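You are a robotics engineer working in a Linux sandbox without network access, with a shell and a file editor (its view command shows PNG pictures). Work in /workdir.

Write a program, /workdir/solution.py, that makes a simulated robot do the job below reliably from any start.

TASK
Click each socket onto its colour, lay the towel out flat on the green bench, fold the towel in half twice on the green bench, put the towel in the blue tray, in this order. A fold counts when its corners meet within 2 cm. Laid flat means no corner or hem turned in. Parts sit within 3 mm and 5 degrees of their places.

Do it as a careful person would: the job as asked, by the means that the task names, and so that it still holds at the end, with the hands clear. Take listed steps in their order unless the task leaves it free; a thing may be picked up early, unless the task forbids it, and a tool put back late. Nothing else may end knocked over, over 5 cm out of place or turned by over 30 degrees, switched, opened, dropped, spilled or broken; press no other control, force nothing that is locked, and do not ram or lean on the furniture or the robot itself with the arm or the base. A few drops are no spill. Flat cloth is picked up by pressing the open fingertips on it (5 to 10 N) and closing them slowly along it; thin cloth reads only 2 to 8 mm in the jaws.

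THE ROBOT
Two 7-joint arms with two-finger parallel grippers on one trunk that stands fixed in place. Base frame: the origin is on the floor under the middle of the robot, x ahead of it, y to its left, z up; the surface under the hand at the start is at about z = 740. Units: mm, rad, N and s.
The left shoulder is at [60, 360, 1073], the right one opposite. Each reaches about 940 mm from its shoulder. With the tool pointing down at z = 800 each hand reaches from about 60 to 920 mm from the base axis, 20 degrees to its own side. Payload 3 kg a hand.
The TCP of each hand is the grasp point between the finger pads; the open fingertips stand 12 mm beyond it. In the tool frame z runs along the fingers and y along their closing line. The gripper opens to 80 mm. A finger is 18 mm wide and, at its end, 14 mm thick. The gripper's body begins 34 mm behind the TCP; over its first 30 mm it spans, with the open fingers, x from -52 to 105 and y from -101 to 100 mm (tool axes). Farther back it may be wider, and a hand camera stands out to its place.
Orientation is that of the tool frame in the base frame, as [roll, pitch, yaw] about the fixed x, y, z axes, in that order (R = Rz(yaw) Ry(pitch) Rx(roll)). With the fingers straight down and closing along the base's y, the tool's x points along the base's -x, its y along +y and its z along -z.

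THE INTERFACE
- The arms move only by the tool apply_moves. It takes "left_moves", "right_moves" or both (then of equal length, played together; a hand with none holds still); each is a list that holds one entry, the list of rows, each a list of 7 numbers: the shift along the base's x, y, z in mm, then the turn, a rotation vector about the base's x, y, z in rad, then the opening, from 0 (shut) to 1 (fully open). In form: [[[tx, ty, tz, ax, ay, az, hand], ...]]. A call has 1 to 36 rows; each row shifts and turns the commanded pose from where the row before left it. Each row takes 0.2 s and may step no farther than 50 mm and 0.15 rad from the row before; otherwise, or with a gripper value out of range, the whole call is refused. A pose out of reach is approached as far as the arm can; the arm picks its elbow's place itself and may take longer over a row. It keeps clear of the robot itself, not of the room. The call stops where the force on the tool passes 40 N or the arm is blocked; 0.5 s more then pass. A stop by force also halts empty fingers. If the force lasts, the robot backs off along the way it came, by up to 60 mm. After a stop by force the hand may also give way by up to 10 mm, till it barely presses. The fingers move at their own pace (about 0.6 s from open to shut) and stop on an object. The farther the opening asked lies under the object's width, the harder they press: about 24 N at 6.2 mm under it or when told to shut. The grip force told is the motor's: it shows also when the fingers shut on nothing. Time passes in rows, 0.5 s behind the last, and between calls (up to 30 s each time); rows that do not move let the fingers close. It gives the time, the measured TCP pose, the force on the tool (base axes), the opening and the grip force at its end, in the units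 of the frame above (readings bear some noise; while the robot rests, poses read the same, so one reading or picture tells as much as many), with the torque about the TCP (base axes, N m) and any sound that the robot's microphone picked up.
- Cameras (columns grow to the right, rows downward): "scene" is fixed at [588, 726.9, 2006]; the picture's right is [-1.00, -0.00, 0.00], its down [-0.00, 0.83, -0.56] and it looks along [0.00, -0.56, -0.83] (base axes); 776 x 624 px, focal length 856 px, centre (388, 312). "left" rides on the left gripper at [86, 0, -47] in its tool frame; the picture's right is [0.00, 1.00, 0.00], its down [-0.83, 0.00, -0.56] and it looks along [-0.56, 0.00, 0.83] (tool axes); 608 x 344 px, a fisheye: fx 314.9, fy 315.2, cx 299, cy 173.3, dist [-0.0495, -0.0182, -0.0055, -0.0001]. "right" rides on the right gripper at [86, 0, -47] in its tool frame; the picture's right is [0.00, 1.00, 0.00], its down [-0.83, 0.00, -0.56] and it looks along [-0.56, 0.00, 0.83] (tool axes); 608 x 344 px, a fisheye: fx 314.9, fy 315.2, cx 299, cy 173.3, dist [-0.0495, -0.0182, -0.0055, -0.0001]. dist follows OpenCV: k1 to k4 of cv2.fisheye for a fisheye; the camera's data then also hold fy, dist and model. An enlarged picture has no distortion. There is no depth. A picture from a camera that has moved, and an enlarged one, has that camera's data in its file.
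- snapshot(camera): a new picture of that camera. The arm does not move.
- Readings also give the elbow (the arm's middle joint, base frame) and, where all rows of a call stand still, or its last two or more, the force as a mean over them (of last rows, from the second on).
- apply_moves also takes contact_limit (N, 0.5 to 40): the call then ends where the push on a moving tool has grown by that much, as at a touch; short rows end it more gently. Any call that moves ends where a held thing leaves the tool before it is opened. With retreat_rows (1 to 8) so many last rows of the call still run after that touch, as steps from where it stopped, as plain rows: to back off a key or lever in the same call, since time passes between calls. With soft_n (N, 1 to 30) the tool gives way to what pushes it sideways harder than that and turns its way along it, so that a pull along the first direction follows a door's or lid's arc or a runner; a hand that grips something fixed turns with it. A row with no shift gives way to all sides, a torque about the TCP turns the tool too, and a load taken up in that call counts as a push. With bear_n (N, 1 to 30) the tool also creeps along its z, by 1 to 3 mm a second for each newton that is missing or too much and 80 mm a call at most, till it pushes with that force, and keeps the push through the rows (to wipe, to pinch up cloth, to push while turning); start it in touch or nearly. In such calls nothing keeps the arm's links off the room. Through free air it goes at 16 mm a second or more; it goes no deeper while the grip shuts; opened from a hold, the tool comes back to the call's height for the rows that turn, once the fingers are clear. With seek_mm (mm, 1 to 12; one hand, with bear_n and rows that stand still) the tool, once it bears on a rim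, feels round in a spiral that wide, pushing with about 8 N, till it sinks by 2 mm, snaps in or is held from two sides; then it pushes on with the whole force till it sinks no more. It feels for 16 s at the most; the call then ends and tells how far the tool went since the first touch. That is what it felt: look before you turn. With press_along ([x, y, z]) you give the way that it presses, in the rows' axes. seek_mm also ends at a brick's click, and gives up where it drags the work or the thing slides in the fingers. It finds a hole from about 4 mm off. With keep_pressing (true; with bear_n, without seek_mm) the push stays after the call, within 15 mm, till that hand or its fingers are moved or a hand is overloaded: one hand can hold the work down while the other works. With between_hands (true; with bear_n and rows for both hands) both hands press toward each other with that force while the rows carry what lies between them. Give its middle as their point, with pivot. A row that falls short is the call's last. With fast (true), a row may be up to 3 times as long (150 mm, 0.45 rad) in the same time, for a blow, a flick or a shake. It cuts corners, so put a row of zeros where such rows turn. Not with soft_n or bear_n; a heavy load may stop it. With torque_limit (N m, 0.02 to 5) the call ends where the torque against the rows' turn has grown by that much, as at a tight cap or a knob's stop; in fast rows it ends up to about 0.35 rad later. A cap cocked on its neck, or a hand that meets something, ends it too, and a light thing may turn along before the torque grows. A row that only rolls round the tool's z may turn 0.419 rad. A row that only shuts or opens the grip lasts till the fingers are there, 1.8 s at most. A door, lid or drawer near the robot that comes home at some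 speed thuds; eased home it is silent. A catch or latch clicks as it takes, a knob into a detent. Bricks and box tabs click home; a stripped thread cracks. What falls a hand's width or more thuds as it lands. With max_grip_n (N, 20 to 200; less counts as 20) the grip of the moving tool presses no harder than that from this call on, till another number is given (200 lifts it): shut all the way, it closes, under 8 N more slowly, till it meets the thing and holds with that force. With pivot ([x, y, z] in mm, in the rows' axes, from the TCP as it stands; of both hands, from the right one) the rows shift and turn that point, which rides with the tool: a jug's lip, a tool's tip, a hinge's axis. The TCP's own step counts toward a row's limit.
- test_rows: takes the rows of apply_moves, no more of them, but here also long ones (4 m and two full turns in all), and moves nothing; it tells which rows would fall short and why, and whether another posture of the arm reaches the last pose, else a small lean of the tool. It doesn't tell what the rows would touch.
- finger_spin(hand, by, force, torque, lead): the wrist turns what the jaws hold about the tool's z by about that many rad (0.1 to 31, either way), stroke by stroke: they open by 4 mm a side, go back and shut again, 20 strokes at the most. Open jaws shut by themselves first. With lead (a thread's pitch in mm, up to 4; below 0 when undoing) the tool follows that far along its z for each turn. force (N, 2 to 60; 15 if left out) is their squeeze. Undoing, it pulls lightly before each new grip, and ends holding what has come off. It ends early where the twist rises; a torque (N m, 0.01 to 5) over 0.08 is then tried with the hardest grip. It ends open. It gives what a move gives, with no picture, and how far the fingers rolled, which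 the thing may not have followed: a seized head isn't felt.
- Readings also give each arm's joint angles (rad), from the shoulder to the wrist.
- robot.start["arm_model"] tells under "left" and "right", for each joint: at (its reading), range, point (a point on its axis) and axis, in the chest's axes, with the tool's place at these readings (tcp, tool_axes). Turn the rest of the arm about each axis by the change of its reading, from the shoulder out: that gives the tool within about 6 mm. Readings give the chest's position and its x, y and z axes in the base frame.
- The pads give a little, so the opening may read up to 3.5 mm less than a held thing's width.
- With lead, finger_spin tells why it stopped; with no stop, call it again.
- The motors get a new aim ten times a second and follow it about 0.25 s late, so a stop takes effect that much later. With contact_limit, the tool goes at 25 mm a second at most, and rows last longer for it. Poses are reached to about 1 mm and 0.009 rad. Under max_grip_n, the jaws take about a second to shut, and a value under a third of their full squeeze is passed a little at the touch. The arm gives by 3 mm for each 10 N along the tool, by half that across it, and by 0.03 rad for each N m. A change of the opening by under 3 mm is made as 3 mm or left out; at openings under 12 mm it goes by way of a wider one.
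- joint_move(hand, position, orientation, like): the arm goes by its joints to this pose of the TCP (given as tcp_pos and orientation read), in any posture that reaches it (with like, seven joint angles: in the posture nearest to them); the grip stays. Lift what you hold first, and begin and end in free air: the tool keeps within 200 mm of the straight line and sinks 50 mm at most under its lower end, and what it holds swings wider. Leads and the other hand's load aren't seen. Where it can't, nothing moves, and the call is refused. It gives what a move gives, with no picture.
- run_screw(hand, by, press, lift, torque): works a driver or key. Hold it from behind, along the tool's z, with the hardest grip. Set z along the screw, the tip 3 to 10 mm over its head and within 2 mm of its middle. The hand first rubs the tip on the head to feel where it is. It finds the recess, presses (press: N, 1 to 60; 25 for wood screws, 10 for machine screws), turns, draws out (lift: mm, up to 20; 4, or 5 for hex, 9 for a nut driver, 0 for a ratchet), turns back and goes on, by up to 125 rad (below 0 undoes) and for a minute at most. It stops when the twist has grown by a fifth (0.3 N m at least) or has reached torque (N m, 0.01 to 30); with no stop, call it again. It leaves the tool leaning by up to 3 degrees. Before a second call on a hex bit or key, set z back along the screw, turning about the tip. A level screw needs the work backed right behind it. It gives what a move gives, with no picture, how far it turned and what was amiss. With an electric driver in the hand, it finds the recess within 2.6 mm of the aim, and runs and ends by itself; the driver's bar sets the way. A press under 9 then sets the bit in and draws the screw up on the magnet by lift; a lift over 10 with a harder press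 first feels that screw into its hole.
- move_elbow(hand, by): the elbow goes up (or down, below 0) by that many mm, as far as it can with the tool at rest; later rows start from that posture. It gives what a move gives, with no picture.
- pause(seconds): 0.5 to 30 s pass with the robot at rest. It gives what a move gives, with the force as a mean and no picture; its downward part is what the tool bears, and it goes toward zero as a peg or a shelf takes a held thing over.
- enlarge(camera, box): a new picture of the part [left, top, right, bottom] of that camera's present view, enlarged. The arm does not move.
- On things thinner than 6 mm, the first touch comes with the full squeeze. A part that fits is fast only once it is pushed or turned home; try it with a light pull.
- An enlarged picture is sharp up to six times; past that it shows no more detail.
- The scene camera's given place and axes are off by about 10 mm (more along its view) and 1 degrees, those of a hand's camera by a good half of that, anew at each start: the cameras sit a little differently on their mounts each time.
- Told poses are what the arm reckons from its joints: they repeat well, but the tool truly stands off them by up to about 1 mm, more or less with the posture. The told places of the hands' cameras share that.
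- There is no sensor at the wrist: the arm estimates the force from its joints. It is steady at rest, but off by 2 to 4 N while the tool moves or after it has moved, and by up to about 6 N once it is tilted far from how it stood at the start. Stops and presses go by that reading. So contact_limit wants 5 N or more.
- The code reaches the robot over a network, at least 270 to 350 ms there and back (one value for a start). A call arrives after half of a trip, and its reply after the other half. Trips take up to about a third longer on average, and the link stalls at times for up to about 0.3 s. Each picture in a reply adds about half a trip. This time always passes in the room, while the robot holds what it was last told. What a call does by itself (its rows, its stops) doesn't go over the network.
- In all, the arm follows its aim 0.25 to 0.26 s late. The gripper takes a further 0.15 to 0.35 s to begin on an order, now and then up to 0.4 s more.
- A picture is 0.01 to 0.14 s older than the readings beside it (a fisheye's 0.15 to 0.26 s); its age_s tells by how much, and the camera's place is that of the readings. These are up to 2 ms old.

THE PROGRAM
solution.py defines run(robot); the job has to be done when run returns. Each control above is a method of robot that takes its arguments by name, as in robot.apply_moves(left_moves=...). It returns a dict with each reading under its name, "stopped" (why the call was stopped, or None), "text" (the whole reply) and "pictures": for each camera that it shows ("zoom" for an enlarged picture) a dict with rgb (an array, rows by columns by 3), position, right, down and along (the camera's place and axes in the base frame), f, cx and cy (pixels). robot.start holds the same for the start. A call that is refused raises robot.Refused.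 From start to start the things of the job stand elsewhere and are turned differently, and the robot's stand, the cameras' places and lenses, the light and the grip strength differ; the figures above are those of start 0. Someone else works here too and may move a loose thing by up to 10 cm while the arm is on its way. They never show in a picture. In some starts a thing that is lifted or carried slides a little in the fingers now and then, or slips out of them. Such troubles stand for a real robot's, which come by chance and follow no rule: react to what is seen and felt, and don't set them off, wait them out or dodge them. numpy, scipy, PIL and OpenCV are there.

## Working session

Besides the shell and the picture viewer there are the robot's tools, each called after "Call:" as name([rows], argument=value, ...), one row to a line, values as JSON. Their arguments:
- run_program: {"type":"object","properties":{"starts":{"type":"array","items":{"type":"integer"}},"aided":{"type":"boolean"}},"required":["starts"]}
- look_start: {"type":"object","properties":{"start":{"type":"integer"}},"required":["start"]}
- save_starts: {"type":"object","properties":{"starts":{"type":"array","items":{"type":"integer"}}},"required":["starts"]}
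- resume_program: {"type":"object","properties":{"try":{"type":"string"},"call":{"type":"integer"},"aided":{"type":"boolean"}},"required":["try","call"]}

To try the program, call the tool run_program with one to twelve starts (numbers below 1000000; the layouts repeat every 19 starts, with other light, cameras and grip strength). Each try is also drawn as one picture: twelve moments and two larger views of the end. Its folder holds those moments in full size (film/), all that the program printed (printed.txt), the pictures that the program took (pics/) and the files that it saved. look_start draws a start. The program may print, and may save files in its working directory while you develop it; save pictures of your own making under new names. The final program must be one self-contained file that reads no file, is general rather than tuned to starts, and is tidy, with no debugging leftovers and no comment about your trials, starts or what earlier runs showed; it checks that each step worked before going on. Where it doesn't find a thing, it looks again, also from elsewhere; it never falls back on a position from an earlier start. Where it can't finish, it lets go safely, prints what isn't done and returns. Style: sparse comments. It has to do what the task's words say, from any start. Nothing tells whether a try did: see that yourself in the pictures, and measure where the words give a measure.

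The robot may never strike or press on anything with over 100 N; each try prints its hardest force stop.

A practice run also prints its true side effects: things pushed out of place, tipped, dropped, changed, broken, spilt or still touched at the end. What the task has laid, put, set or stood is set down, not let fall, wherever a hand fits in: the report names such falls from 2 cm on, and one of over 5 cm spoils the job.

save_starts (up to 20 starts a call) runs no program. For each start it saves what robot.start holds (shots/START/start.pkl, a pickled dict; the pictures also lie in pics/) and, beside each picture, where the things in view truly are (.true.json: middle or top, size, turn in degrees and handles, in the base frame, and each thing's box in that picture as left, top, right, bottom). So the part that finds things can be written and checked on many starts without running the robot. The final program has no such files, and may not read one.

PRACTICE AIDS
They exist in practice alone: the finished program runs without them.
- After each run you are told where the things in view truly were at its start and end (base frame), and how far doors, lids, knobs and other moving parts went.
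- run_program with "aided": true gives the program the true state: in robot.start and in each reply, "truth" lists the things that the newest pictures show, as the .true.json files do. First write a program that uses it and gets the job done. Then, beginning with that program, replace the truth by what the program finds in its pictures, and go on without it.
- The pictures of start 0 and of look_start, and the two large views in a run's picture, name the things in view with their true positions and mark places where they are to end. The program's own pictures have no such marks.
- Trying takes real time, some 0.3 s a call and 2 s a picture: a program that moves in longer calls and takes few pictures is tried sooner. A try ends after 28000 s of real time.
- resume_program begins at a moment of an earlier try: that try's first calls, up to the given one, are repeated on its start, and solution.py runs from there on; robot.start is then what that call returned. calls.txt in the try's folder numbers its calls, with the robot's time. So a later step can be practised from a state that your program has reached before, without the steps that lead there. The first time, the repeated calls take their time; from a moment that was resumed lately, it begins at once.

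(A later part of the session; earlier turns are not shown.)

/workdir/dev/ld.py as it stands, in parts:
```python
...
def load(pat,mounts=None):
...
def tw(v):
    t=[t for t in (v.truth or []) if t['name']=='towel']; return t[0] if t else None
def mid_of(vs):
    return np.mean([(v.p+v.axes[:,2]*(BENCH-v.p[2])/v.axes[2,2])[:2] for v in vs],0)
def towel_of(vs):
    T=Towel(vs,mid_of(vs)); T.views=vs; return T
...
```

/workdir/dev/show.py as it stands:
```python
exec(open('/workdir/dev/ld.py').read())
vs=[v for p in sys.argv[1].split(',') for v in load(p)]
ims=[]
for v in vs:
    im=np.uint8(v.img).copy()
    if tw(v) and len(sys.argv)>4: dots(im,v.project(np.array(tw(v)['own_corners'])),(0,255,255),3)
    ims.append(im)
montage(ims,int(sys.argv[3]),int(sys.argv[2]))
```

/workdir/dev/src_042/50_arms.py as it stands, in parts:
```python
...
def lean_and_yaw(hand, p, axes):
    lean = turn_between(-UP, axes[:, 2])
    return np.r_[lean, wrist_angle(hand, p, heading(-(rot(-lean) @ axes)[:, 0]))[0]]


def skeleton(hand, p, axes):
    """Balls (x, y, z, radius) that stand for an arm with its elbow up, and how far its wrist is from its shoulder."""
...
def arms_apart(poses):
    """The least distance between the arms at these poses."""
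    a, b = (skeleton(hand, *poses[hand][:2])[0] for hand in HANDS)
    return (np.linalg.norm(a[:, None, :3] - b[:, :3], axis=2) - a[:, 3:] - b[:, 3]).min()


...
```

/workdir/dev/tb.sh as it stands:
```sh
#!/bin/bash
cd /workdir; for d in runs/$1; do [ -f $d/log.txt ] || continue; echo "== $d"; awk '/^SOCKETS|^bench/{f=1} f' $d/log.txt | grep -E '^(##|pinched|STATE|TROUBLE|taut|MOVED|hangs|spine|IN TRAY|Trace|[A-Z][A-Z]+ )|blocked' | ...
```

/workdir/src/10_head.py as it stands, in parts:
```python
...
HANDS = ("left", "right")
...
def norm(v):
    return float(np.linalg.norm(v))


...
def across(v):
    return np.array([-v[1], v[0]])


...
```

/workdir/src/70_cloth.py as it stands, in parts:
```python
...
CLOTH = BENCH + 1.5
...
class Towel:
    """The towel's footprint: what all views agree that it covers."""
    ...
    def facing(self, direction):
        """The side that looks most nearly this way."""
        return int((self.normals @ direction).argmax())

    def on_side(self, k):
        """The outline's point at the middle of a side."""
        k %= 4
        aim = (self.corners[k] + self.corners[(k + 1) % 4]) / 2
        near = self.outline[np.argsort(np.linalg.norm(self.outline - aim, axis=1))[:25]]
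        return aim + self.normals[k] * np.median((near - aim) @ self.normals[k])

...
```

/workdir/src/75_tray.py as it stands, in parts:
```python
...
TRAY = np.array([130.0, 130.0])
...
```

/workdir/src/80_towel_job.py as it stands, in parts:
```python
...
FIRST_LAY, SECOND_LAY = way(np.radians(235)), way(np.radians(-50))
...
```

```bash
cd /workdir; cat dev/x17.py | cut -c1-220; for s in 393 385; do grep -A22 -m1 '^## fold 2' runs/047_start$s/log.txt | cut -c1-170; done; grep -A16 -m1 '^## fold 2' runs/047_start384/log.txt | cut -c1-170
```

```text
V={}
def variant(robot):
    x=robot.start['left_tcp_pos'][0]
    return int(np.argmin(np.abs(np.array([525.1,548.8,600.0,515.8,547.0,481.9,546.2,505.0,601.6,465.9,564.9,470.9])-x)))
def peek(job,hand,xy,out,name=''):
    arms=job.arms
    p,axes=arms.viewpoint(hand,at(xy,745),0.0,0.25,190); arms.move({hand:[(at(arms.tcp(hand),max(arms.tcp(hand)[2],840)),),(*eased(hand,p,axes),80)]})
    arms.look(hand,at(xy,745),70)
class X(TowelJob):
    def lay_by_two(self, stations, lay):
        arms = self.arms; L=V['L']
        self.hover(stations[0], PINCH)
        self.pinch(stations[0], PINCH, tries=2)
        span0=norm(arms.tcp("left") - arms.tcp("right"))
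        self.carry({hand: (p + 30 * UP, axes) for hand, (p, axes) in stations[0].items()}, *stations[1:], step=40)
        axes = {hand: pose[1] for hand, pose in stations[-1].items()}
        if L==5 and V.get('flat'): span=span0-4
        else:
            taut = self.follow(self.abreast(self.middle[0], HANG, 400, axes), step=4, contact_limit=5)
            span = norm(arms.tcp("left") - arms.tcp("right")) - (12 if taut else 0)
        note("taut", span, span0, [arms.width(hand) for hand in HANDS])
        ahead=np.array([1.0,0]); start, end = self.near_edge - 32, self.middle[0] + 170
        if L in (3,5):
            path=[(start,HANG),(start,HANG-100),(end-85,BENCH+160),(end-50,BENCH+95),(end-22,BENCH+45)]
            self.carry(*(self.abreast(x, z, span, axes) for x, z in path))
            arms.look('scene',at(self.middle+[150,0],760),220)
            arms.grip(HANDS,[30])
            self.follow(*(ease(self.abreast(x,z,span,axes)) for x,z in ((end-10,TOUCH+12),(end+40,TOUCH+7))),step=12)
            self.withdraw(HANDS)
        elif L==4:
            end-=45
            path=[(start,HANG),*np.linspace((start,HANG-100),(end,BENCH+42),7)]
            sts=[self.abreast(x,z,span,{h:rot([0,r,0])@axes[h] for h in HANDS}) for (x,z),r in zip(path,np.r_[0,np.linspace(0,0.55,7)])]
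            self.carry(*sts); note('rolled',[arms.pose(h)[1][:,2] for h in HANDS])
            arms.look('scene',at(self.middle+[150,0],760),220)
            arms.grip(HANDS,[30])
            self.follow(*(ease(self.abreast(x,z,span,axes)) for x,z in ((end+25,BENCH+45),(end+45,BENCH+80))),step=12)
            self.withdraw(HANDS)
        else:
            path = [(start, HANG), *np.linspace((start, HANG - 100), (end, TOUCH + 13), 7)]
            self.carry(*(self.abreast(x, z, span, axes) for x, z in path))
            arms.look('scene',at(self.middle+[150,0],760),220)
            self.release(HANDS, ahead, stroke=ahead[0] != lay)
    def scoop(self, station, outs, opening):
        arms=self.arms
        self.touch(station, opening)
        gaps = np.r_[[opening] * 3, np.arange(opening-4, 8, -4), [0] * 4]
        creep = np.r_[0, 0, -np.diff(np.maximum(gaps, 6))[:-1]] / 2
        arms.play({h: [[*-c * outs[h], 0, 0, 0, 0, gap / 80] for c, gap in zip(creep, gaps)] for h in station}, bear_n=8)
        arms.grip(station, [0] * 2)
        note('pinched scoop',[arms.width(h) for h in station])
    def fold_again(self, strip):
        arms=self.arms; P=V['P']; spine = strip.facing(FIRST_LAY); station={}; outs={}
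        for hand, side, inside, lean in (("left", spine + 2, 7, 0.12), ("right", spine, 13, 0.06)):
            out = outs[hand] = strip.normals[side % 4]
            if hand=='left' and P==1: inside,lean=5,0.45
            if hand=='left' and P==3: inside,lean=14,0.0
            if hand=='right' and P==2: inside,lean=15,0.3
            station[hand] = self.pressing(hand, strip.on_side(side) - inside * out, heading(-out), 60, -lean)
            if P==4 or P==2 and hand=='left':
                yaw=min((wrist_angle(hand,strip.middle,heading(out)+f) for f in (np.pi/2,-np.pi/2)),key=lambda w:w[1])[0]
                station[hand]=(at(strip.on_side(side)-(8 if hand=='left' else 10)*out,TOUCH), rot(at(0.03 * across(out), 0)) @ tool(yaw))
        note("## fold 2",P,arms_apart(station))
        facing,lay,centre=strip.normals[(spine + 1) % 4], SECOND_LAY, self.middle + [-40, 40]
        self.hover(station, 32 if P in (2,4) else 52)
        if P==0:
            self.touch(station,52); arms.grip(station,[52,*np.arange(52,0,-8),0,0,0],bear_n=14); arms.grip(station,[0]*2)
        elif P==1: self.pinch(station,52)
        elif P==2:
            self.touch(station,32); self.scoop({'left':station['left']},outs,32); self.pinch({'right':station['right']},52)
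        elif P==4: self.scoop(station,outs,32)
        elif P==3:
            self.touch(station,52); arms.play({'left':[[*-c*outs['left'],0,0,0,0,52/80] for c in (0,0,3,3,3,0)]},bear_n=5)
            p,axes=station['left']; side=spine+2; out=outs['left']
            station['left']=self.pressing('left', strip.on_side(side) - 8 * out, heading(-out), 60, -0.25)
            arms.move({'left':(at(arms.tcp('left'),TOUCH+14),)}); arms.look('left',p,50)
            self.pinch(station,52)
        note('pinched',[arms.width(h) for h in HANDS])
        for hand in HANDS: station[hand]=(arms.tcp(hand),station[hand][1])
        turn = wrap(heading(lay) - heading(facing))
        middle = sum(p for p, _ in station.values())[:2] / 2
        more={h:(10 if P==4 or P==2 and h=='left' else 2) for h in HANDS}
        arm = {hand: at(p[:2] - middle + more[hand] * unit(p[:2] - middle), 8*(more[hand]>2)) for hand, (p, _) in station.items()}
        drop = TOWEL / 2 - 4; D=V['D']
        def held(p, share):
            return {hand: (p + rot(share * turn * UP) @ arm[hand], rot(share * turn * UP) @ axes) for hand, (_, axes) in station.items()}
        start = centre - (121+D) * lay
        swing = [held(at(middle + t * (start - middle), BENCH + drop + 23), t) for t in np.linspace(0, 1, 9)]
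        down = [held(p, 1) for p in fold_path(start, (196+D) * lay, drop)]
        note('possible',self.possible(*map(ease, swing[::2] + down[-1:])))
        self.carry(*swing)
        note("hangs", [arms.width(hand) for hand in HANDS], arms.look("scene", at(start, 850), 200).name, truth(self))
        self.carry(*down, step=20)
        self.release(HANDS, lay)
        return self.survey()
def run(robot):
    global BESIDE
    k=variant(robot); V.update(L=k%6,P=[0,1,2,3,2,0,2,3,0,1,3,1][k],D=70); note('VARIANT',k,V); BESIDE={1:14,2:70}.get(V['L'],42)
    arms=Arms(robot); sj=SocketJob(arms); sj.find_rail(); sj.calibrate()
    job=X(arms,sj.rail,sj.board); job.make_room()
    T=job.survey()
    for n in range(2):
        try: job.spread(T,False)
        except Trouble as e: note('TROUBLE',e); job.let_go()
        T=job.survey(); V['flat']=T.share>0.95
        if V['flat']:
            k=T.facing([1,0])
            for hand,c in (('right',k),('left',(k+1)%4)): arms.park(*(h for h in HANDS if h!=hand)); peek(job,hand,T.corners[c]+[-30,-30*SIDE[hand]],None)
    if not (T.is_oblong(0,374,374,16,16)): T=job.lay_flat()
    try:
        S=job.fold_once(T); job.fold_again(S)
    except Trouble as e: note('TROUBLE',e); job.let_go()
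## fold 2
  #528 t=944 16  (l [613.0,25.4,815.7] (-1 -1 0) 52.10 0) (r [518.6,-107.5,815.1] (0 2 3) 52.10 0)  
  #529 v195_genexpr left
  #530 v196_genexpr right
  #531 t=947 2  (l [611.9,24.8,766.3] (0 0 0) 52.10 0) (r [518.5,-108.2,766.5] (-2 2 5) 52.10 0)  
  #532 t=949 3 {'contact_limit': 9} (l [612.0,24.2,755.7] (-1 -1 5) 52.10 0) (r [518.4,-108.2,755.8] (1 2 3) 52.10 0)  
  #533 t=951 6 {'bear_n': 5} (l [607.2,16.6,755.9] (-1 0 4) 52.10 0)  
  #534 t=952 1  (l [606.7,17.1,765.7] (0 -1 -1) 52.10 0)  
  #535 t=953 2  (l [614.9,27.4,768.6] (-1 -2 1) 52.10 0) (r [517.5,-108.5,766.8] (-2 2 2) 52.10 0)  
  #536 t=954 3 {'contact_limit': 9} (l [615.8,30.7,757.8] (-1 -2 2) 52.10 0) (r [518.8,-108.1,755.6] (0 2 2) 52.10 0)  
  #537 t=969 11 {'bear_n': 7} (l [616.4,28.9,755.6] (-1 -1 8) 4.10 43) (r [518.7,-107.3,754.6] (-1 2 7) 5.90 7)  
  #538 t=971 4 {'max_grip_n': 60} (r [518.7,-107.3,754.6] (-1 2 7) 5.90 7)  
  #539 t=974 3 {'max_grip_n': 200} (r [519.0,-107.4,754.8] (-1 2 4) 3.50 43)  
pinched (4.10 3.50)
  #540 t=980 26  (l [306.6,189.5,876.1] (0 -6 1) 3.80 43) (r [304.1,18.9,878.7] (0 10 4) 3.50 43)  
  #541 v197_fold_again scene
hangs (3.80 3.50) v197_fold_again open 0.05 z [-44, -39, -46, -48] d [52, 26, 27, 4, 27, 52]
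  #542 t=986 25  (l [682.5,-0.9,768.4] (-4 -2 6) 3.80 43) (r [549.0,-109.3,768.3] (1 3 2) 3.80 43)  
  #543 t=988 1  (l [683.1,-1.8,769.3] (0 -1 0) 30.00 0) (r [549.4,-111.7,766.5] (-2 2 2) 29.70 0)  
  #544 t=990 5  (l [698.2,-19.7,811.2] (0 -2 -1) 30.00 0) (r [565.0,-131.2,811.6] (1 2 1) 29.70 0)  
  #545 t=992 3  (l [737.5,12.3,850.2] (0 -2 1) 30.00 0) (r [526.5,-162.6,850.1] (-2 3 2) 29.70 0)  
  #546 t=995 7  (l [700.1,103.7,1106.0] (-2 -1 1) 79.70 0) (r [444.6,-186.9,1106.7] (-1 2 2) 79.70 0)  
  #547 v198_views_round left
## fold 2
  #343 t=635 16  (l [616.7,-93.3,815.7] (0 0 1) 51.80 0) (r [520.3,-225.7,815.3] (0 0 1) 51.80 0)  
  #344 v100_genexpr left
  #345 v101_genexpr right
  #346 t=639 2  (l [615.9,-94.4,764.9] (1 1 -1) 51.80 0) (r [520.4,-225.3,766.8] (0 2 1) 51.80 0)  
  #347 t=641 3 {'contact_limit': 9} (l [616.8,-93.8,755.9] (1 1 1) 51.80 0) (r [520.9,-225.6,755.0] (0 1 2) 51.80 0)  
  #348 t=643 6 {'bear_n': 5} (l [612.9,-101.0,755.0] (0 2 7) 51.80 0)  
  #349 t=644 1  (l [612.6,-100.9,765.0] (2 0 0) 51.80 0)  
  #350 t=646 2  (l [619.9,-89.6,768.7] (1 -1 0) 51.80 0) (r [520.1,-226.0,765.5] (0 0 0) 51.80 0)  
  #351 t=647 3 {'contact_limit': 9} (l [620.1,-89.4,757.8] (1 0 1) 51.80 0) (r [521.0,-225.0,756.2] (1 1 1) 51.80 0)  
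  #352 t=657 11 {'bear_n': 7} (l [620.3,-91.0,755.6] (-2 1 8) 4.30 33) (r [522.0,-224.8,754.1] (0 1 7) 4.00 33)  
pinched (4.30 4.00)
  #353 t=664 30  (l [310.1,75.3,876.2] (-1 -6 0) 4.30 33) (r [306.9,-96.2,877.9] (0 7 1) 4.00 33)  
  #354 v102_fold_again scene
hangs (4.30 4.00) v102_fold_again open 0.05 z [-43, -40, -48, -47] d [42, 18, 18, 9, 26, 34]
  #355 t=671 25  (l [684.2,-117.0,767.2] (-3 -2 2) 4.30 33) (r [550.3,-225.1,767.6] (4 5 0) 4.00 33)  
  #356 t=673 1  (l [683.7,-117.3,766.7] (1 0 0) 30.20 0) (r [551.0,-225.3,768.3] (0 2 0) 30.20 0)  
  #357 t=676 5  (l [700.2,-135.6,810.8] (0 1 -1) 30.20 0) (r [566.3,-244.9,811.4] (-1 1 1) 30.20 0)  
  #358 t=677 3  (l [739.1,-103.2,849.9] (0 0 1) 30.20 0) (r [527.1,-276.4,849.8] (1 3 1) 30.20 0)  
  #359 t=679 7  (l [704.5,-10.1,1107.1] (2 0 1) 79.90 0) (r [445.2,-302.5,1105.8] (1 1 -1) 79.90 0)  
  #360 v103_views_round left
  #361 v104_views_round right
  #362 t=683 12  (l [443.8,3.6,1106.9] (2 1 0) 79.90 0) (r [704.6,-285.4,1108.1] (1 1 1) 79.90 0)  
## fold 2
  #415 t=842 16  (l [614.7,-7.4,815.2] (1 -1 0) 51.80 0) (r [522.5,-137.5,816.0] (-1 1 2) 52.10 0)  
  #416 v116_genexpr left
  #417 v117_genexpr right
  #418 t=845 2  (l [615.4,-8.3,765.7] (0 0 1) 51.80 0) (r [523.1,-137.8,765.6] (-1 0 3) 52.10 0)  
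  #419 t=847 3 {'contact_limit': 9} (l [614.5,-8.2,755.9] (-1 -1 2) 51.80 0) (r [522.8,-138.2,755.7] (-3 1 4) 52.10 0)  
  #420 t=849 6 {'bear_n': 5} (l [609.3,-14.9,755.8] (1 0 2) 51.80 0)  
  #421 t=850 1  (l [608.6,-15.5,765.9] (0 0 1) 51.80 0)  
  #422 t=851 2  (l [619.2,-2.0,768.7] (0 -2 0) 51.80 0) (r [522.9,-137.6,766.6] (-2 1 0) 52.10 0)  
  #423 t=853 3 {'contact_limit': 9} (l [618.1,-3.7,757.4] (0 0 1) 51.80 0) (r [523.0,-137.4,755.7] (-2 1 3) 52.10 0)  
  #424 t=863 11 {'bear_n': 7} (l [617.8,-3.9,755.8] (0 -3 8) 4.20 4) (r [523.4,-137.4,754.5] (-1 2 6) 4.50 25)  
  #425 t=864 4 {'max_grip_n': 60} (l [617.8,-3.9,755.8] (0 -3 8) 4.20 3)  
  #426 t=868 3 {'max_grip_n': 200} (l [617.4,-3.9,755.8] (0 -2 1) 2.40 25)  
pinched (2.40 4.50)
  #427 t=889 4  (l [618.2,-4.3,755.7] (1 -3 2) 36.00 0)  
  #428 t=890 3  (l [617.4,-2.3,771.7] (-1 -2 0) 60.20 0)  
  #429 t=892 1  (l [618.5,-3.3,768.7] (0 -2 2) 60.20 0)  
```

```bash
cd /workdir; cat > dev/f2.py <<'E'
exec(open('/workdir/dev/ld.py').read())
import re
def one(run,n):
    return load(f'{run}/v{n:03d}_*')[0]
for d in sorted(glob.glob('/workdir/runs/'+sys.argv[1])):
    run=os.path.basename(d); L=open(d+'/log.txt').read().split('\n')
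    last=0; flat=None
    for i,l in enumerate(L):
        m=re.search(r' v(\d+)_views_round',l)
        if m: last=int(m.group(1))
        if l.startswith('## fold 1'): flat=last
        if l.startswith('## fold 2'):
            pin=[x for x in L[i:i+25] if x.startswith('pinched')]
            if not pin: continue
            C0=np.array(tw(one(run,flat))['own_corners']); C=np.array(tw(one(run,last))['own_corners'])
            near=np.argsort(C0[:,0])[:2]; far=np.argsort(C0[:,0])[2:]
            near=near[np.argsort(C0[near,1])]; far=far[np.argsort(C0[far,1])]
            T=towel_of([one(run,n) for n in range(last-3,last+1)]); k=(T.facing(FIRST_LAY)+2)%4; out=T.normals[k]; al=across(out)
            o=T.on_side(k)
            print(run[9:],last,'B',((C[near,:2]-o)@out).round(0),'T',((C[far,:2]-o)@out).round(0),'T-B out',((C[far,:2]-C[near,:2])@out).round(0),'along',((C[far,:2]-C[near,:2])@al).round(0),'breadth %.0f'%((o-T.on_side(k+2))@out),pin[0])
E
python3 dev/f2.py '04[47]_*'
```

```text
116 84 B [-7. -6.] T [-4. -3.] T-B out [2. 3.] along [ 2. -3.] breadth 183 pinched scoop (6.20)
135 63 B [-8. -7.] T [-4.  1.] T-B out [3. 8.] along [2. 3.] breadth 191 pinched (6.10 4.20)
154 58 B [-4. -2.] T [-0. -1.] T-B out [4. 1.] along [4. 3.] breadth 188 pinched (2.80 5.20)
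173 69 B [-12.  -5.] T [-2.  1.] T-B out [10.  6.] along [1. 3.] breadth 184 pinched (4.20 4.00)
192 46 B [-7. -4.] T [-4. -1.] T-B out [3. 2.] along [4. 0.] breadth 190 pinched (6.00 6.20)
211 62 B [-6. -5.] T [-2. -1.] T-B out [4. 3.] along [ 5. -3.] breadth 185 pinched (2.60 4.60)
78 106 B [-8. -6.] T [-3. -3.] T-B out [5. 3.] along [ 2. -9.] breadth 186 pinched scoop (5.00)
97 46 B [-1. -9.] T [-3. -0.] T-B out [-2.  9.] along [8. 0.] breadth 189 pinched (4.00 3.60)
380 223 B [-6. -4.] T [-1. -4.] T-B out [5. 0.] along [-0.  0.] breadth 189 pinched (5.40 3.70)
381 162 B [ -2. -11.] T [ 3. -1.] T-B out [ 4. 10.] along [ 9. 11.] breadth 188 pinched (2.60 3.80)
381 211 B [-0. -4.] T [ 2. -1.] T-B out [2. 3.] along [ 0. -5.] breadth 188 pinched (2.40 4.10)
382 110 B [-5. -8.] T [-2. -4.] T-B out [3. 5.] along [-1.  2.] breadth 189 pinched (2.20 3.60)
382 143 B [ -4. -10.] T [-1. -3.] T-B out [2. 7.] along [5. 1.] breadth 186 pinched (1.40)
382 209 B [-14. -16.] T [-4. -7.] T-B out [10.  9.] along [3. 9.] breadth 182 pinched (1.10)
382 237 B [-5. -6.] T [-2. -5.] T-B out [3. 1.] along [ 8. -4.] breadth 189 pinched (4.70 3.60)
384 115 B [-3. -3.] T [ 2. -1.] T-B out [5. 1.] along [ 6. -0.] breadth 186 pinched (2.40 4.50)
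384 172 B [-7. -4.] T [-7. -0.] T-B out [0. 4.] along [-2. -4.] breadth 190 pinched (2.40 6.60)
384 204 B [-3. -2.] T [2. 0.] T-B out [5. 2.] along [11.  2.] breadth 187 pinched (2.40 4.50)
384 283 B [-7. -6.] T [-7. -1.] T-B out [-0.  6.] along [ 2. -5.] breadth 188 pinched (2.40 7.00)
385 99 B [-6. -4.] T [-5.  0.] T-B out [1. 4.] along [ 4. -1.] breadth 190 pinched (4.30 4.00)
385 154 B [-6. -5.] T [-4. -2.] T-B out [2. 3.] along [5. 1.] breadth 187 pinched (4.00 2.50)
385 207 B [-7. -4.] T [-4. -1.] T-B out [3. 3.] along [8. 1.] breadth 189 pinched (2.50 4.00)
385 235 B [-4. -4.] T [-2. -2.] T-B out [1. 2.] along [8. 3.] breadth 190 pinched (2.20 4.00)
385 280 B [-10.  -4.] T [-6.  0.] T-B out [3. 4.] along [-1. -7.] breadth 187 pinched (2.50 4.00)
387 99 B [-1. -5.] T [ 4. -2.] T-B out [5. 3.] along [ 7. -1.] breadth 184 pinched (2.20 4.00)
387 168 B [-4. -4.] T [-1. -3.] T-B out [3. 1.] along [ 8. -3.] breadth 189 pinched (4.50 4.00)
388 95 B [-7. -8.] T [-2. -3.] T-B out [4. 5.] along [1. 3.] breadth 187 pinched (6.50 2.00)
388 132 B [-7. -4.] T [-7. -3.] T-B out [0. 1.] along [10. -2.] breadth 190 pinched (6.00 4.10)
390 192 B [-6. -3.] T [-1. -5.] T-B out [ 5. -2.] along [ 2. -6.] breadth 190 pinched (2.30 3.70)
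390 289 B [-9.  2.] T [-0.  3.] T-B out [9. 1.] along [ -0. -16.] breadth 182 pinched (3.00)
390 333 B [-5. -2.] T [1. 1.] T-B out [6. 3.] along [ 4. -4.] breadth 182 pinched (4.10 3.90)
393 194 B [-1. -4.] T [-0.  1.] T-B out [1. 5.] along [6. 2.] breadth 189 pinched (4.10 3.50)
393 241 B [-6. -5.] T [-2. -0.] T-B out [3. 4.] along [6. 4.] breadth 184 pinched (2.20 5.10)
393 281 B [-8. -9.] T [-2. -2.] T-B out [6. 7.] along [ 3. -3.] breadth 187 pinched (4.10 1.90)
396 127 B [-2. -3.] T [-2. -1.] T-B out [1. 2.] along [ 4. -2.] breadth 189 pinched (2.20 4.20)
396 155 B [-5. -1.] T [-1.  1.] T-B out [5. 2.] along [11. -1.] breadth 188 pinched (2.20 4.20)
396 220 B [-9. -1.] T [-3.  2.] T-B out [6. 4.] along [7. 0.] breadth 187 pinched (2.50 3.90)
396 283 B [-13.  -9.] T [ 1. -0.] T-B out [14.  9.] along [-17.  -9.] breadth 182 pinched (2.20 4.20)
398 155 B [-2. -0.] T [3. 3.] T-B out [5. 3.] along [ 5. -0.] breadth 181 pinched (2.30 2.30)
398 323 B [-4. -2.] T [3. 0.] T-B out [7. 2.] along [ 2. -5.] breadth 183 pinched (2.30 4.30)
```

```bash
cd /workdir; for d in runs/044*; do echo "== $d $(grep VARIANT $d/log.txt)"; grep -A40 '^## fold 2' $d/log.txt | grep -E '^(pinched|hangs|STATE|TROUBLE)' | sed -E 's/\.[0-9]+([],])/\1/g; s/, /,/g' | cut -c1-130; done
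```

```text
== runs/044_start116 VARIANT 6 {'L': 0, 'P': 2, 'D': 70}
pinched scoop (6.20)
pinched (4.20)
pinched (6.20 4.20)
hangs (2.50 4.20) v085_fold_again open 0.14 z [1,1,33,34] d [66,99,95,87,84,146]
STATE 0.29 open 0.30 z [1,1,1,1] d [85,120,55,66,118,103] [188,187,201,215] [15,6,12,25] [22,3,6,21]
== runs/044_start135 VARIANT 7 {'L': 1, 'P': 3, 'D': 70}
pinched (6.10 4.20)
pinched (6.10 4.20)
hangs (4.60 4.20) v065_fold_again open 0.06 z [26,23,18,22] d [53,25,21,9,30,45]
STATE 0.26 open 0.27 z [1,4,1,1] d [21,8,26,25,23,31] [192,181,190,188] [4,3,3,4] [0,1,0,0]
== runs/044_start154 VARIANT 8 {'L': 2, 'P': 0, 'D': 70}
pinched (2.80 5.20)
hangs (2.80 5.00) v059_fold_again open 0.10 z [9,15,17,4] d [54,43,99,75,56,123]
STATE 0.29 open 0.30 z [31,1,2,1] d [69,32,113,76,92,106] [228,194,183,193] [15,26,0,3] [18,5,0,0]
== runs/044_start173 VARIANT 9 {'L': 3, 'P': 1, 'D': 70}
pinched (4.20 4.00)
pinched (4.20 4.00)
hangs (4.00 4.00) v070_fold_again open 0.07 z [15,27,19,15] d [19,33,21,1,23,20]
STATE 0.26 open 0.27 z [1,1,10,2] d [23,24,10,3,13,24] [189,182,190,189] [7,8,3,3] [0,0,1,0]
== runs/044_start192 VARIANT 10 {'L': 4, 'P': 3, 'D': 70}
pinched (6.00 6.20)
pinched (6.00 6.20)
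hangs (6.00 6.20) v048_fold_again open 0.06 z [18,30,23,18] d [40,57,11,7,18,48]
STATE 0.25 open 0.27 z [2,16,1,1] d [15,18,13,3,16,15] [190,183,190,184] [7,7,4,3] [0,0,0,0]
== runs/044_start2 VARIANT 0 {'L': 0, 'P': 0, 'D': 70}
== runs/044_start21 VARIANT 1 {'L': 1, 'P': 1, 'D': 70}
== runs/044_start211 VARIANT 11 {'L': 5, 'P': 1, 'D': 70}
pinched (2.60 4.60)
pinched (2.60 4.60)
hangs (2.40 4.60) v063_fold_again open 0.09 z [21,1,1,20] d [76,49,53,26,62,84]
STATE 0.30 open 0.31 z [1,16,1,5] d [89,36,88,37,57,121] [228,222,172,204] [16,39,1,9] [23,23,1,2]
== runs/044_start40 VARIANT 2 {'L': 2, 'P': 2, 'D': 70}
== runs/044_start59 VARIANT 3 {'L': 3, 'P': 3, 'D': 70}
== runs/044_start78 VARIANT 4 {'L': 4, 'P': 2, 'D': 70}
pinched scoop (5.00)
pinched (2.80)
pinched (5.00 2.80)
hangs (1.70 2.80) v107_fold_again open 0.13 z [1,57,8,1] d [104,93,141,119,26,210]
STATE 0.30 open 0.31 z [12,17,1,1] d [59,34,135,103,34,160] [254,171,261,205] [26,19,67,4] [15,50,45,3]
== runs/044_start97 VARIANT 5 {'L': 5, 'P': 0, 'D': 70}
pinched (4.00 3.60)
hangs (2.30 3.60) v047_fold_again open 0.10 z [1,1,15,21] d [85,117,42,53,82,116]
STATE 0.29 open 0.30 z [1,23,1,4] d [48,107,35,89,71,130] [223,210,182,195] [7,33,0,3] [22,6,1,2]
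```

```bash
cd /workdir; cat > dev/pk.py <<'E'
exec(open('/workdir/dev/ld.py').read())
import re
def one(run,n):
    return load(f'{run}/v{n:03d}_*')[0]
def corners(run,n): return np.array(tw(one(run,n))['own_corners'])
def offs(C,u,v):
    P=np.c_[C[:,:2]@u,C[:,:2]@v]; P-=P.mean(0); D=np.linalg.norm(C[:,None]-C,axis=2)
    return 'u %s v %s z %s max %d pairs %d'%(P[:,0].round().astype(int),P[:,1].round().astype(int),(C[:,2]-740).astype(int),D.max(),max(D[0,1],D[2,3],D[0,3],D[1,2]))
for d in sorted(glob.glob('/workdir/runs/'+sys.argv[1])):
    run=os.path.basename(d); L=open(d+'/log.txt').read().split('\n')
    last=0; flat=None; st=None
    for i,l in enumerate(L):
        m=re.search(r' v(\d+)_',l)
        if m: last=int(m.group(1))
        if l.startswith('## fold 1'): flat=last; st=None
        if l.startswith('## fold 2'):
            C0=corners(run,flat); C=corners(run,last); B=np.argsort(C0[:,0])[:2]; T=np.argsort(C0[:,0])[2:]
            B=B[np.argsort(C[B,0])]; T=T[np.argsort(C[T,0])]; st=1; pin=[]; strip=C
        if l.startswith('pinched') and st: pin.append(l[8:])
        if l.startswith('STATE') and st==1:
            st=None
            if len(pin)!=1 and len(sys.argv)<3: continue
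            C=corners(run,last); order=[T[0],B[0],B[1],T[1]]
            if C[T[0],2]+C[B[0],2]<0: pass
            P=towel_of([one(run,n) for n in range(last-3,last+1)]); k=P.facing(SECOND_LAY); u=-P.normals[k]; v=P.normals[(k+1)%4]
            print(run[9:],last,*pin,offs(C[order],u,v),P.lengths.round().astype(int),P.gaps.round().astype(int)); st=2
        if l.startswith('IN TRAY') and st==2:
            C=corners(run,last); P=Towel([one(run,last-1),one(run,last)],mid_of([one(run,last)]),z=CLOTH+5); k=P.facing([0,-1]); u=-P.normals[k]; v=P.normals[(k+1)%4]
            print('      tray',offs(C[order],u,v),P.lengths.round().astype(int),P.gaps.round().astype(int)); st=None
E
python3 dev/pk.py '047_*'
```

```text
380 230 (5.40 3.70) u [ 2  2  1 -6] v [-1 -1 -2  4] z [17  6  1  1] max 18 pairs 18 [191 187 189 183] [6 3 4 4]
      tray u [-5  4  3 -2] v [-4 -1 -1  5] z [20 10  6  5] max 17 pairs 17 [193 185 181 195] [8 4 1 2]
382 244 (4.70 3.60) u [-4  5  4 -5] v [-1 -2 -1  3] z [14  3  1  1] max 15 pairs 13 [189 184 189 181] [4 4 4 6]
385 106 (4.30 4.00) u [ 2  4  2 -8] v [ 2 -3 -2  3] z [8 2 1 1] max 13 pairs 12 [191 186 189 180] [4 3 6 3]
387 175 (4.50 4.00) u [  2   5   4 -11] v [ 0 -2  0  3] z [9 9 1 1] max 18 pairs 15 [191 180 190 182] [5 4 4 4]
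      tray u [-13  -2  13   3] v [ 5  3 -6 -2] z [10 13  5  5] max 27 pairs 18 [187 176 189 196] [ 2  2  3 16]
388 139 (6.00 4.10) u [ 1  6  1 -8] v [ 0 -2 -2  5] z [10  5  3  1] max 15 pairs 14 [192 185 187 183] [6 4 5 3]
      tray u [-6  5  3 -2] v [ 2 -2 -2  3] z [12  9  8  5] max 11 pairs 11 [191 187 180 193] [7 4 3 3]
390 340 (4.10 3.90) u [  2   6   2 -10] v [ 1 -2 -3  4] z [14  8  4  5] max 17 pairs 15 [191 180 185 179] [8 5 4 2]
      tray u [-12   3   6   3] v [  7 -11   0   5] z [23 29 13 14] max 23 pairs 23 [185 184 176 195] [5 4 7 4]
393 201 (4.10 3.50) u [ 0  1  3 -4] v [ 4 -2  0 -1] z [5 4 3 1] max 7 pairs 7 [189 183 188 183] [3 5 4 6]
```

```bash
cd /workdir; grep -B3 'out of reach' runs/047_start382/log.txt | cut -c1-250 | head -12;  grep -B3 'out of reach' runs/047_start390/log.txt | cut -c1-250 | head; grep '^bench' runs/047*/log.txt; python3 dev/show.py '047_start393/v198*,047_start393/v199*,047_start393/v200*,047_start393/v201*,047_start380/v227*,047_start380/v228*' 500 3 1
```

```text
judge purple 0.00 0.47
judge white 0.50 0.46
SOCKETS done 420.00
  #260 t=426 11  (l [677.4,-95.9,1104.4] (1 -2 -1) 79.90 0) (r [417.1,-392.0,1105.4] (2 0 2) 79.90 0)   | left hand out of reach, approached as far as the arm can: row 11 (row 11: the arm is stretched; short by 4.0 mm and 0.0 rad)
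--
  #277 t=462 9  (r [544.3,-639.7,1083.6] (-1 2 2) 79.90 0)  
  #278 v092_overlook right
tray [563.0,-620.6] 1.00 0.89
  #279 t=467 18  (l [676.4,-94.9,1107.0] (0 -1 -2) 79.90 0) (r [417.1,-391.6,1106.4] (1 2 2) 79.90 0)   | left hand out of reach, approached as far as the arm can: row 18 (row 18: the arm is stretched; short by 6.0 mm and 0.017 rad)
--
  #293 t=521 1  (l [711.2,-93.2,765.6] (2 -3 0) 30.60 0) (r [710.1,-382.4,765.9] (1 1 2) 29.50 0)  
  #294 t=522 4  (l [752.3,-93.0,762.7] (0 -1 5) 30.60 0) (r [749.8,-383.2,759.8] (2 2 2) 29.50 0)  
judge purple -0.50 0.65
judge white -0.50 0.65
SOCKETS done 620.50
  #348 t=626 12  (l [667.9,-110.3,1099.3] (-1 0 0) 80.00 0) (r [419.5,-426.0,1106.3] (2 -1 -1) 80.00 0)   | left hand out of reach, approached as far as the arm can: row 12 (row 12: the arm is stretched; short by 31.0 mm and 0.052 rad)
--
  #365 t=662 9  (r [545.9,-673.4,1084.5] (0 0 -2) 79.80 0)  
  #366 v114_overlook right
tray [557.0,-653.3] 1.00 0.74
  #367 t=668 18  (l [666.8,-107.4,1104.0] (1 0 1) 80.00 0) (r [420.0,-425.7,1106.2] (1 -1 -1) 79.80 0)   | left hand out of reach, approached as far as the arm can: row 18 (row 18: the arm is stretched; short by 33.0 mm and 0.105 rad)
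--
runs/047_start380/log.txt:bench 260.00 79.44
runs/047_start381/log.txt:bench 256.00 31.66
runs/047_start382/log.txt:bench 260.00 24.40
runs/047_start383/log.txt:bench 254.00 79.78
runs/047_start384/log.txt:bench 354.00 200.23
runs/047_start385/log.txt:bench 354.00 114.02
runs/047_start387/log.txt:bench 354.00 101.07
runs/047_start388/log.txt:bench 306.00 125.92
runs/047_start390/log.txt:bench 256.00 -11.33
runs/047_start393/log.txt:bench 352.00 229.34
runs/047_start396/log.txt:bench 254.00 164.17
runs/047_start398/log.txt:bench 254.00 77.89
```

View /workdir/dev/v.png

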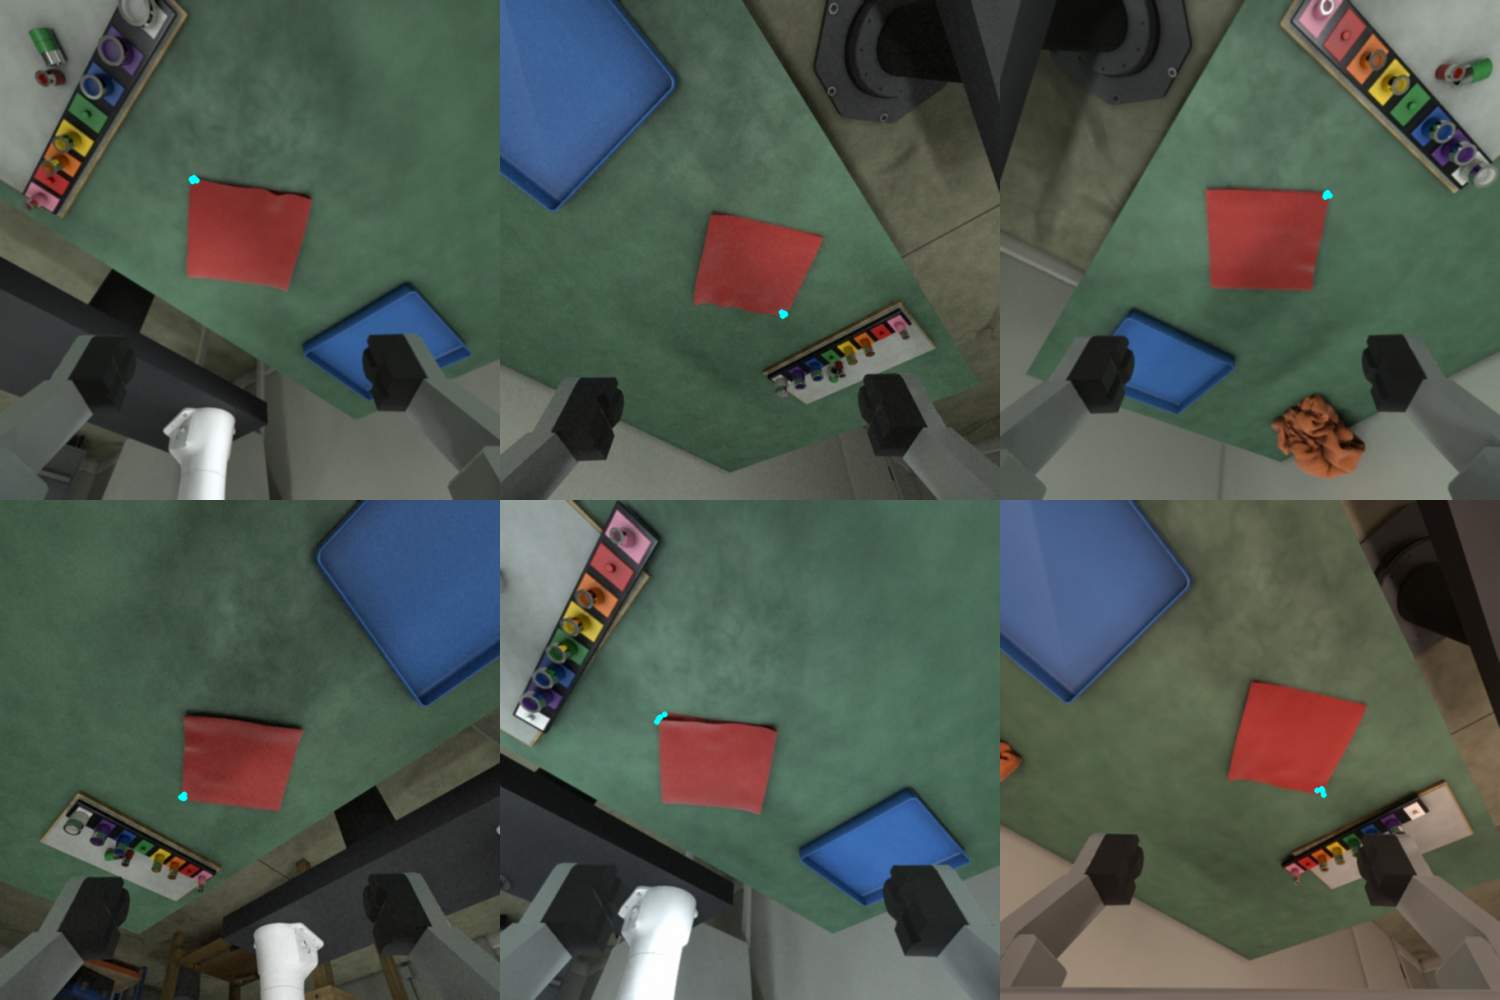

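```bash
cd /workdir; for s in 380 388 393 385 387; do echo $s; grep -A14 -m1 '^## tow' runs/047_start$s/log.txt | grep -E "bear_n|contact|spine|max_grip" | cut -c1-120; done;  grep -B2 '^TROUBLE a hand did not get through: out' runs/047_start38[12]/log.txt runs/047_start390/log.txt -h | cut -c1-330
```

```text
380
  #658 t=1300 3 {'contact_limit': 9} (r [522.2,-217.6,755.2] (0 0 1) 40.10 0)  
  #659 t=1304 14 {'bear_n': 8} (r [513.6,-204.5,756.2] (2 -2 9) 12.20 38)  
spine 12.20
388
  #503 t=1090 3 {'contact_limit': 9} (r [571.2,-165.2,755.6] (0 0 2) 40.00 0)  
  #504 t=1096 14 {'bear_n': 8} (r [562.0,-152.3,755.8] (-1 -2 9) 13.90 28)  
spine 13.90
393
  #558 t=1015 3 {'contact_limit': 9} (r [613.4,-66.1,755.7] (-1 0 4) 39.70 0)  
  #559 t=1019 14 {'bear_n': 8} (r [604.4,-52.6,755.8] (0 2 8) 2.20 42)  
spine 2.20
  #563 t=1025 3 {'contact_limit': 9} (r [611.8,-64.4,755.3] (-1 2 4) 50.20 0)  
  #564 t=1029 17 {'bear_n': 8} (r [599.8,-47.0,755.4] (1 2 7) 2.40 11)  
  #565 t=1031 4 {'max_grip_n': 60} (r [599.8,-47.0,755.4] (1 2 7) 2.40 12)  
  #566 t=1034 3 {'max_grip_n': 200} (r [600.0,-46.9,755.7] (-1 1 7) 2.20 43)  
spine 2.20
385
  #372 t=704 3 {'contact_limit': 9} (r [617.1,-181.8,755.5] (0 1 1) 40.00 0)  
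  #373 t=708 14 {'bear_n': 8} (r [607.6,-168.7,754.8] (4 0 9) 3.20 8)  
  #374 t=709 4 {'max_grip_n': 60} (r [607.6,-168.7,754.8] (4 0 9) 3.20 8)  
  #375 t=712 3 {'max_grip_n': 200} (r [607.7,-168.7,755.0] (2 1 3) 2.20 33)  
spine 2.20
  #379 t=717 3 {'contact_limit': 9} (r [616.2,-179.3,755.1] (1 0 0) 50.00 0)  
  #380 t=722 17 {'bear_n': 8} (r [605.5,-162.6,754.8] (1 0 8) 2.90 9)  
  #381 t=724 4 {'max_grip_n': 60} (r [605.5,-162.6,754.8] (1 0 8) 2.90 9)  
387
  #666 t=1511 3 {'contact_limit': 9} (r [615.6,-191.5,755.7] (1 -2 1) 39.80 0)  
  #667 t=1515 14 {'bear_n': 8} (r [607.5,-178.5,755.2] (3 -2 8) 3.00 34)  
spine 3.00
  #671 t=1521 3 {'contact_limit': 9} (r [614.8,-190.3,755.0] (1 -1 3) 49.90 0)  
  #672 t=1525 17 {'bear_n': 8} (r [604.0,-172.9,755.0] (-1 -3 10) 3.60 34)  
spine 3.60
  #596 t=1180 35  (l [531.4,-205.2,816.7] (-1 0 0) 0.00 24) (r [696.2,-377.9,814.4] (0 1 0) 0.00 25)   | left hand out of reach, approached as far as the arm can: row 35 (row 35: the arm would meet the other arm; short by 5.0 mm and 0.0 rad)
  #597 t=1181 1  (l [531.6,-204.9,816.8] (-2 0 1) 0.00 24) (r [696.5,-376.8,815.0] (1 2 -1) 0.00 24)   | left hand out of reach, approached as far as the arm can: row 1 (row 1: the arm would meet the other arm; short by 6.0 mm and 0.0 rad)
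TROUBLE a hand did not get through: out of reach
--
## sweep right [740.1,-419.8] 19.81
  #606 t=1203 29  (l [531.3,-188.4,823.4] (0 2 1) 0.00 24) (r [693.7,-373.1,817.5] (1 2 2) 0.00 24)   | left hand out of reach, approached as far as the arm can: row 29 (row 29: the arm would meet the other arm; short by 21.0 mm and 0.0 rad)
TROUBLE a hand did not get through: out of reach
--
  #1657 t=4076 2  (l [589.9,-175.5,780.4] (0 2 0) 51.60 0) (r [494.7,-306.6,766.1] (1 4 1) 52.10 0)   | left hand out of reach, approached as far as the arm can: row 2 (row 2: the arm would meet the other arm; short by 14.0 mm and 0.0 rad) | stops so far: 2, the hardest at 40 N
  #1658 t=4077 1  (l [589.3,-175.4,775.8] (-1 1 0) 51.60 0) (r [496.9,-306.6,766.9] (0 3 -1) 52.10 0)   | left hand out of reach, approached as far as the arm can: row 1 (row 1: the arm would meet the other arm; short by 10.0 mm and 0.0 rad) | stops so far: 2, the hardest at 40 N
TROUBLE a hand did not get through: out of reach
--
  #462 v145_genexpr right
  #463 t=946 2  (l [590.4,-184.3,804.3] (1 -2 -1) 51.50 0) (r [499.5,-313.5,790.4] (2 1 2) 51.80 0)   | left hand out of reach, approached as far as the arm can: row 1 (row 1: the arm would meet the other arm; short by 14.0 mm and 0.0 rad)
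TROUBLE a hand did not get through: out of reach
--
  #706 v211_genexpr right
  #707 t=1607 3  (l [590.9,-179.3,792.1] (0 1 0) 51.80 0) (r [504.2,-308.6,783.0] (1 2 2) 51.80 0)   | left hand out of reach, approached as far as the arm can: row 2 (row 2: the arm would meet the other arm; short by 9.0 mm and 0.0 rad)
TROUBLE a hand did not get through: out of reach
--
  #949 t=2217 13  (l [506.7,-296.2,818.0] (2 0 0) 41.90 0) (r [616.4,-477.2,814.9] (1 1 -3) 42.10 0)   | left hand out of reach, approached as far as the arm can: row 13 (row 13: the arm would meet the other arm; short by 9.0 mm and 0.0 rad) | stops so far: 3, the hardest at 40 N
  #950 t=2218 1  (l [506.2,-297.2,817.9] (1 -2 1) 41.90 0) (r [616.9,-477.5,815.4] (1 0 -2) 42.10 0)   | left hand out of reach, approached as far as the arm can: row 1 (row 1: the arm would meet the other arm; short by 8.0 mm and 0.0 rad) | stops so far: 3, the hardest at 40 N
TROUBLE a hand did not get through: out of reach
--
  #1053 v291_genexpr right
  #1054 t=2464 2  (l [585.3,-217.2,804.8] (2 0 2) 52.00 0) (r [496.4,-344.1,790.6] (-1 1 -2) 51.50 0)   | left hand out of reach, approached as far as the arm can: row 1 (row 1: the arm would meet the other arm; short by 14.0 mm and 0.017 rad) | stops so far: 5, the hardest at 40 N
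TROUBLE a hand did not get through: out of reach
--
## spread -1 (([552.2,-217.6] 0.88 0:0) ([614.5,-419.5] 0.79 2:163))
  #1096 t=2571 15  (l [588.8,-214.1,827.3] (1 -1 1) 41.90 0) (r [644.5,-388.1,814.8] (0 -1 -3) 41.60 0)   | left hand out of reach, approached as far as the arm can: row 15 (row 15: the arm would meet the other arm; short by 31.0 mm and 0.0 rad) | stops so far: 5, the hardest at 40 N
TROUBLE a hand did not get through: out of reach
```

```bash
cd /workdir; cat > dev/ap.py <<'E'
exec(open('/workdir/dev/ld.py').read())
def P(now,h): return np.array(now[h+'_tcp_pos']),Rotation.from_euler('xyz',now[h+'_orientation']).as_matrix()
for run in ('047_start381','047_start382','047_start390','047_start380'):
    for v in load(run+'/v*_genexpr'):
        if v.camera!='left': continue
        n=v.now; st={h:P(n,h) for h in HANDS}
        if norm(st['left'][0]-st['right'][0])>220: continue
        print(run[9:],v.name[-16:-12],*[(st[h][0].round(),lean_and_yaw(h,*st[h]).round(2),np.round(n[h+'_elbow']),skeleton(h,*st[h])[0][39,:3].round()) for h in HANDS],'apart %.0f'%arms_apart(st))
E
python3 dev/ap.py | sed 's/array//g; s/\. *,/,/g; s/  */ /g'; grep -A3 '^## fold 2' runs/047_start382/log.txt | grep -E "^  #.* t=" | cut -c1-260
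```

```text
381 v163 (([ 588, -178, 815.]), ([ 0.01, -0, 0, -2.2 ]), ([ 318, 184, 1168.]), ([ 275, 140, 1183.])) (([ 493, -310, 815.]), ([ 0.05, -0.04, 0, 0.94]), ([ 209, -335, 1363.]), ([ 210, -346, 1363.])) apart 50
381 v212 (([ 588, -173, 816.]), ([ 0, 0, -0, -2.2]), ([ 322, 192, 1170.]), ([ 275, 142, 1188.])) (([ 496, -306, 814.]), ([ 0.05, -0.04, 0, 0.95]), ([ 211, -337, 1361.]), ([ 212, -344, 1362.])) apart 49
381 v427 (([ 590, -175, 814.]), ([-0, -0.01, 0, -2.18]), ([ 348, 220, 1136.]), ([ 276, 142, 1186.])) (([ 496, -307, 815.]), ([ 0.05, -0.04, 0, 0.97]), ([ 206, -300, 1359.]), ([ 212, -345, 1362.])) apart 50
382 v111 (([ 592, -185, 814.]), ([ 0, 0.01, -0, -2.21]), ([ 322, 182, 1154.]), ([ 278, 137, 1171.])) (([ 497, -318, 815.]), ([ 0.04, -0.04, 0, 0.93]), ([ 212, -349, 1362.]), ([ 212, -348, 1362.])) apart 51
382 v144 (([ 590, -184, 815.]), ([ 0, 0.01, -0, -2.19]), ([ 360, 231, 1073.]), ([ 277, 138, 1175.])) (([ 499, -314, 814.]), ([ 0.04, -0.04, 0, 0.97]), ([ 207, -294, 1357.]), ([ 214, -346, 1361.])) apart 46
382 v210 (([ 590, -179, 816.]), ([ 0, 0, -0, -2.19]), ([ 355, 226, 1114.]), ([ 276, 140, 1181.])) (([ 503, -308, 814.]), ([ 0.05, -0.04, 0, 0.95]), ([ 211, -302, 1357.]), ([ 216, -344, 1360.])) apart 44
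382 v238 (([ 593, -187, 816.]), ([ 0, -0, 0, -2.2]), ([ 337, 199, 1137.]), ([ 277, 137, 1172.])) (([ 496, -316, 815.]), ([ 0.05, -0.03, 0, 0.95]), ([ 209, -324, 1361.]), ([ 212, -348, 1362.])) apart 49
390 v193 (([ 590, -217, 814.]), ([-0.13, 0.03, 0, -2.19]), ([ 307, 162, 1152.]), ([ 280, 134, 1159.])) (([ 496, -350, 814.]), ([ 0.05, -0.04, 0, 0.95]), ([ 211, -355, 1362.]), ([ 212, -360, 1363.])) apart 77
390 v290 (([ 586, -217, 816.]), ([-0.04, -0.04, 0, -2.15]), ([ 339, 193, 1109.]), ([ 272, 127, 1159.])) (([ 497, -344, 814.]), ([ 0.05, -0.03, 0, 0.99]), ([ 211, -330, 1361.]), ([ 213, -358, 1362.])) apart 46
390 v334 (([ 586, -222, 814.]), ([-0.13, 0.04, 0, -2.2 ]), ([ 327, 181, 1132.]), ([ 279, 132, 1156.])) (([ 497, -346, 816.]), ([ 0.05, -0.04, 0, 0.94]), ([ 210, -324, 1361.]), ([ 211, -358, 1363.])) apart 68
380 v224 (([ 594, -128, 815.]), ([ 0, 0.01, -0, -2.2 ]), ([ 327, 219, 1197.]), ([ 277, 161, 1215.])) (([ 497, -259, 815.]), ([ 0.04, -0.04, 0, 0.94]), ([ 215, -329, 1359.]), ([ 214, -327, 1360.])) apart 51
  #337 t=630 16  (l [592.5,-185.1,814.5] (0 -2 0) 51.50 0) (r [496.9,-317.9,815.4] (2 2 1) 51.80 0)  
  #460 t=944 16  (l [589.8,-184.2,814.7] (-1 0 0) 51.50 0) (r [499.2,-313.7,814.5] (2 1 2) 51.80 0)  
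  #704 t=1603 16  (l [590.5,-178.7,816.5] (0 0 0) 51.80 0) (r [502.9,-307.8,813.9] (2 0 2) 51.80 0)  
  #802 t=1860 16  (l [592.6,-186.9,815.8] (-1 0 -1) 51.80 0) (r [495.5,-316.4,814.8] (1 -1 3) 51.80 0)  
```

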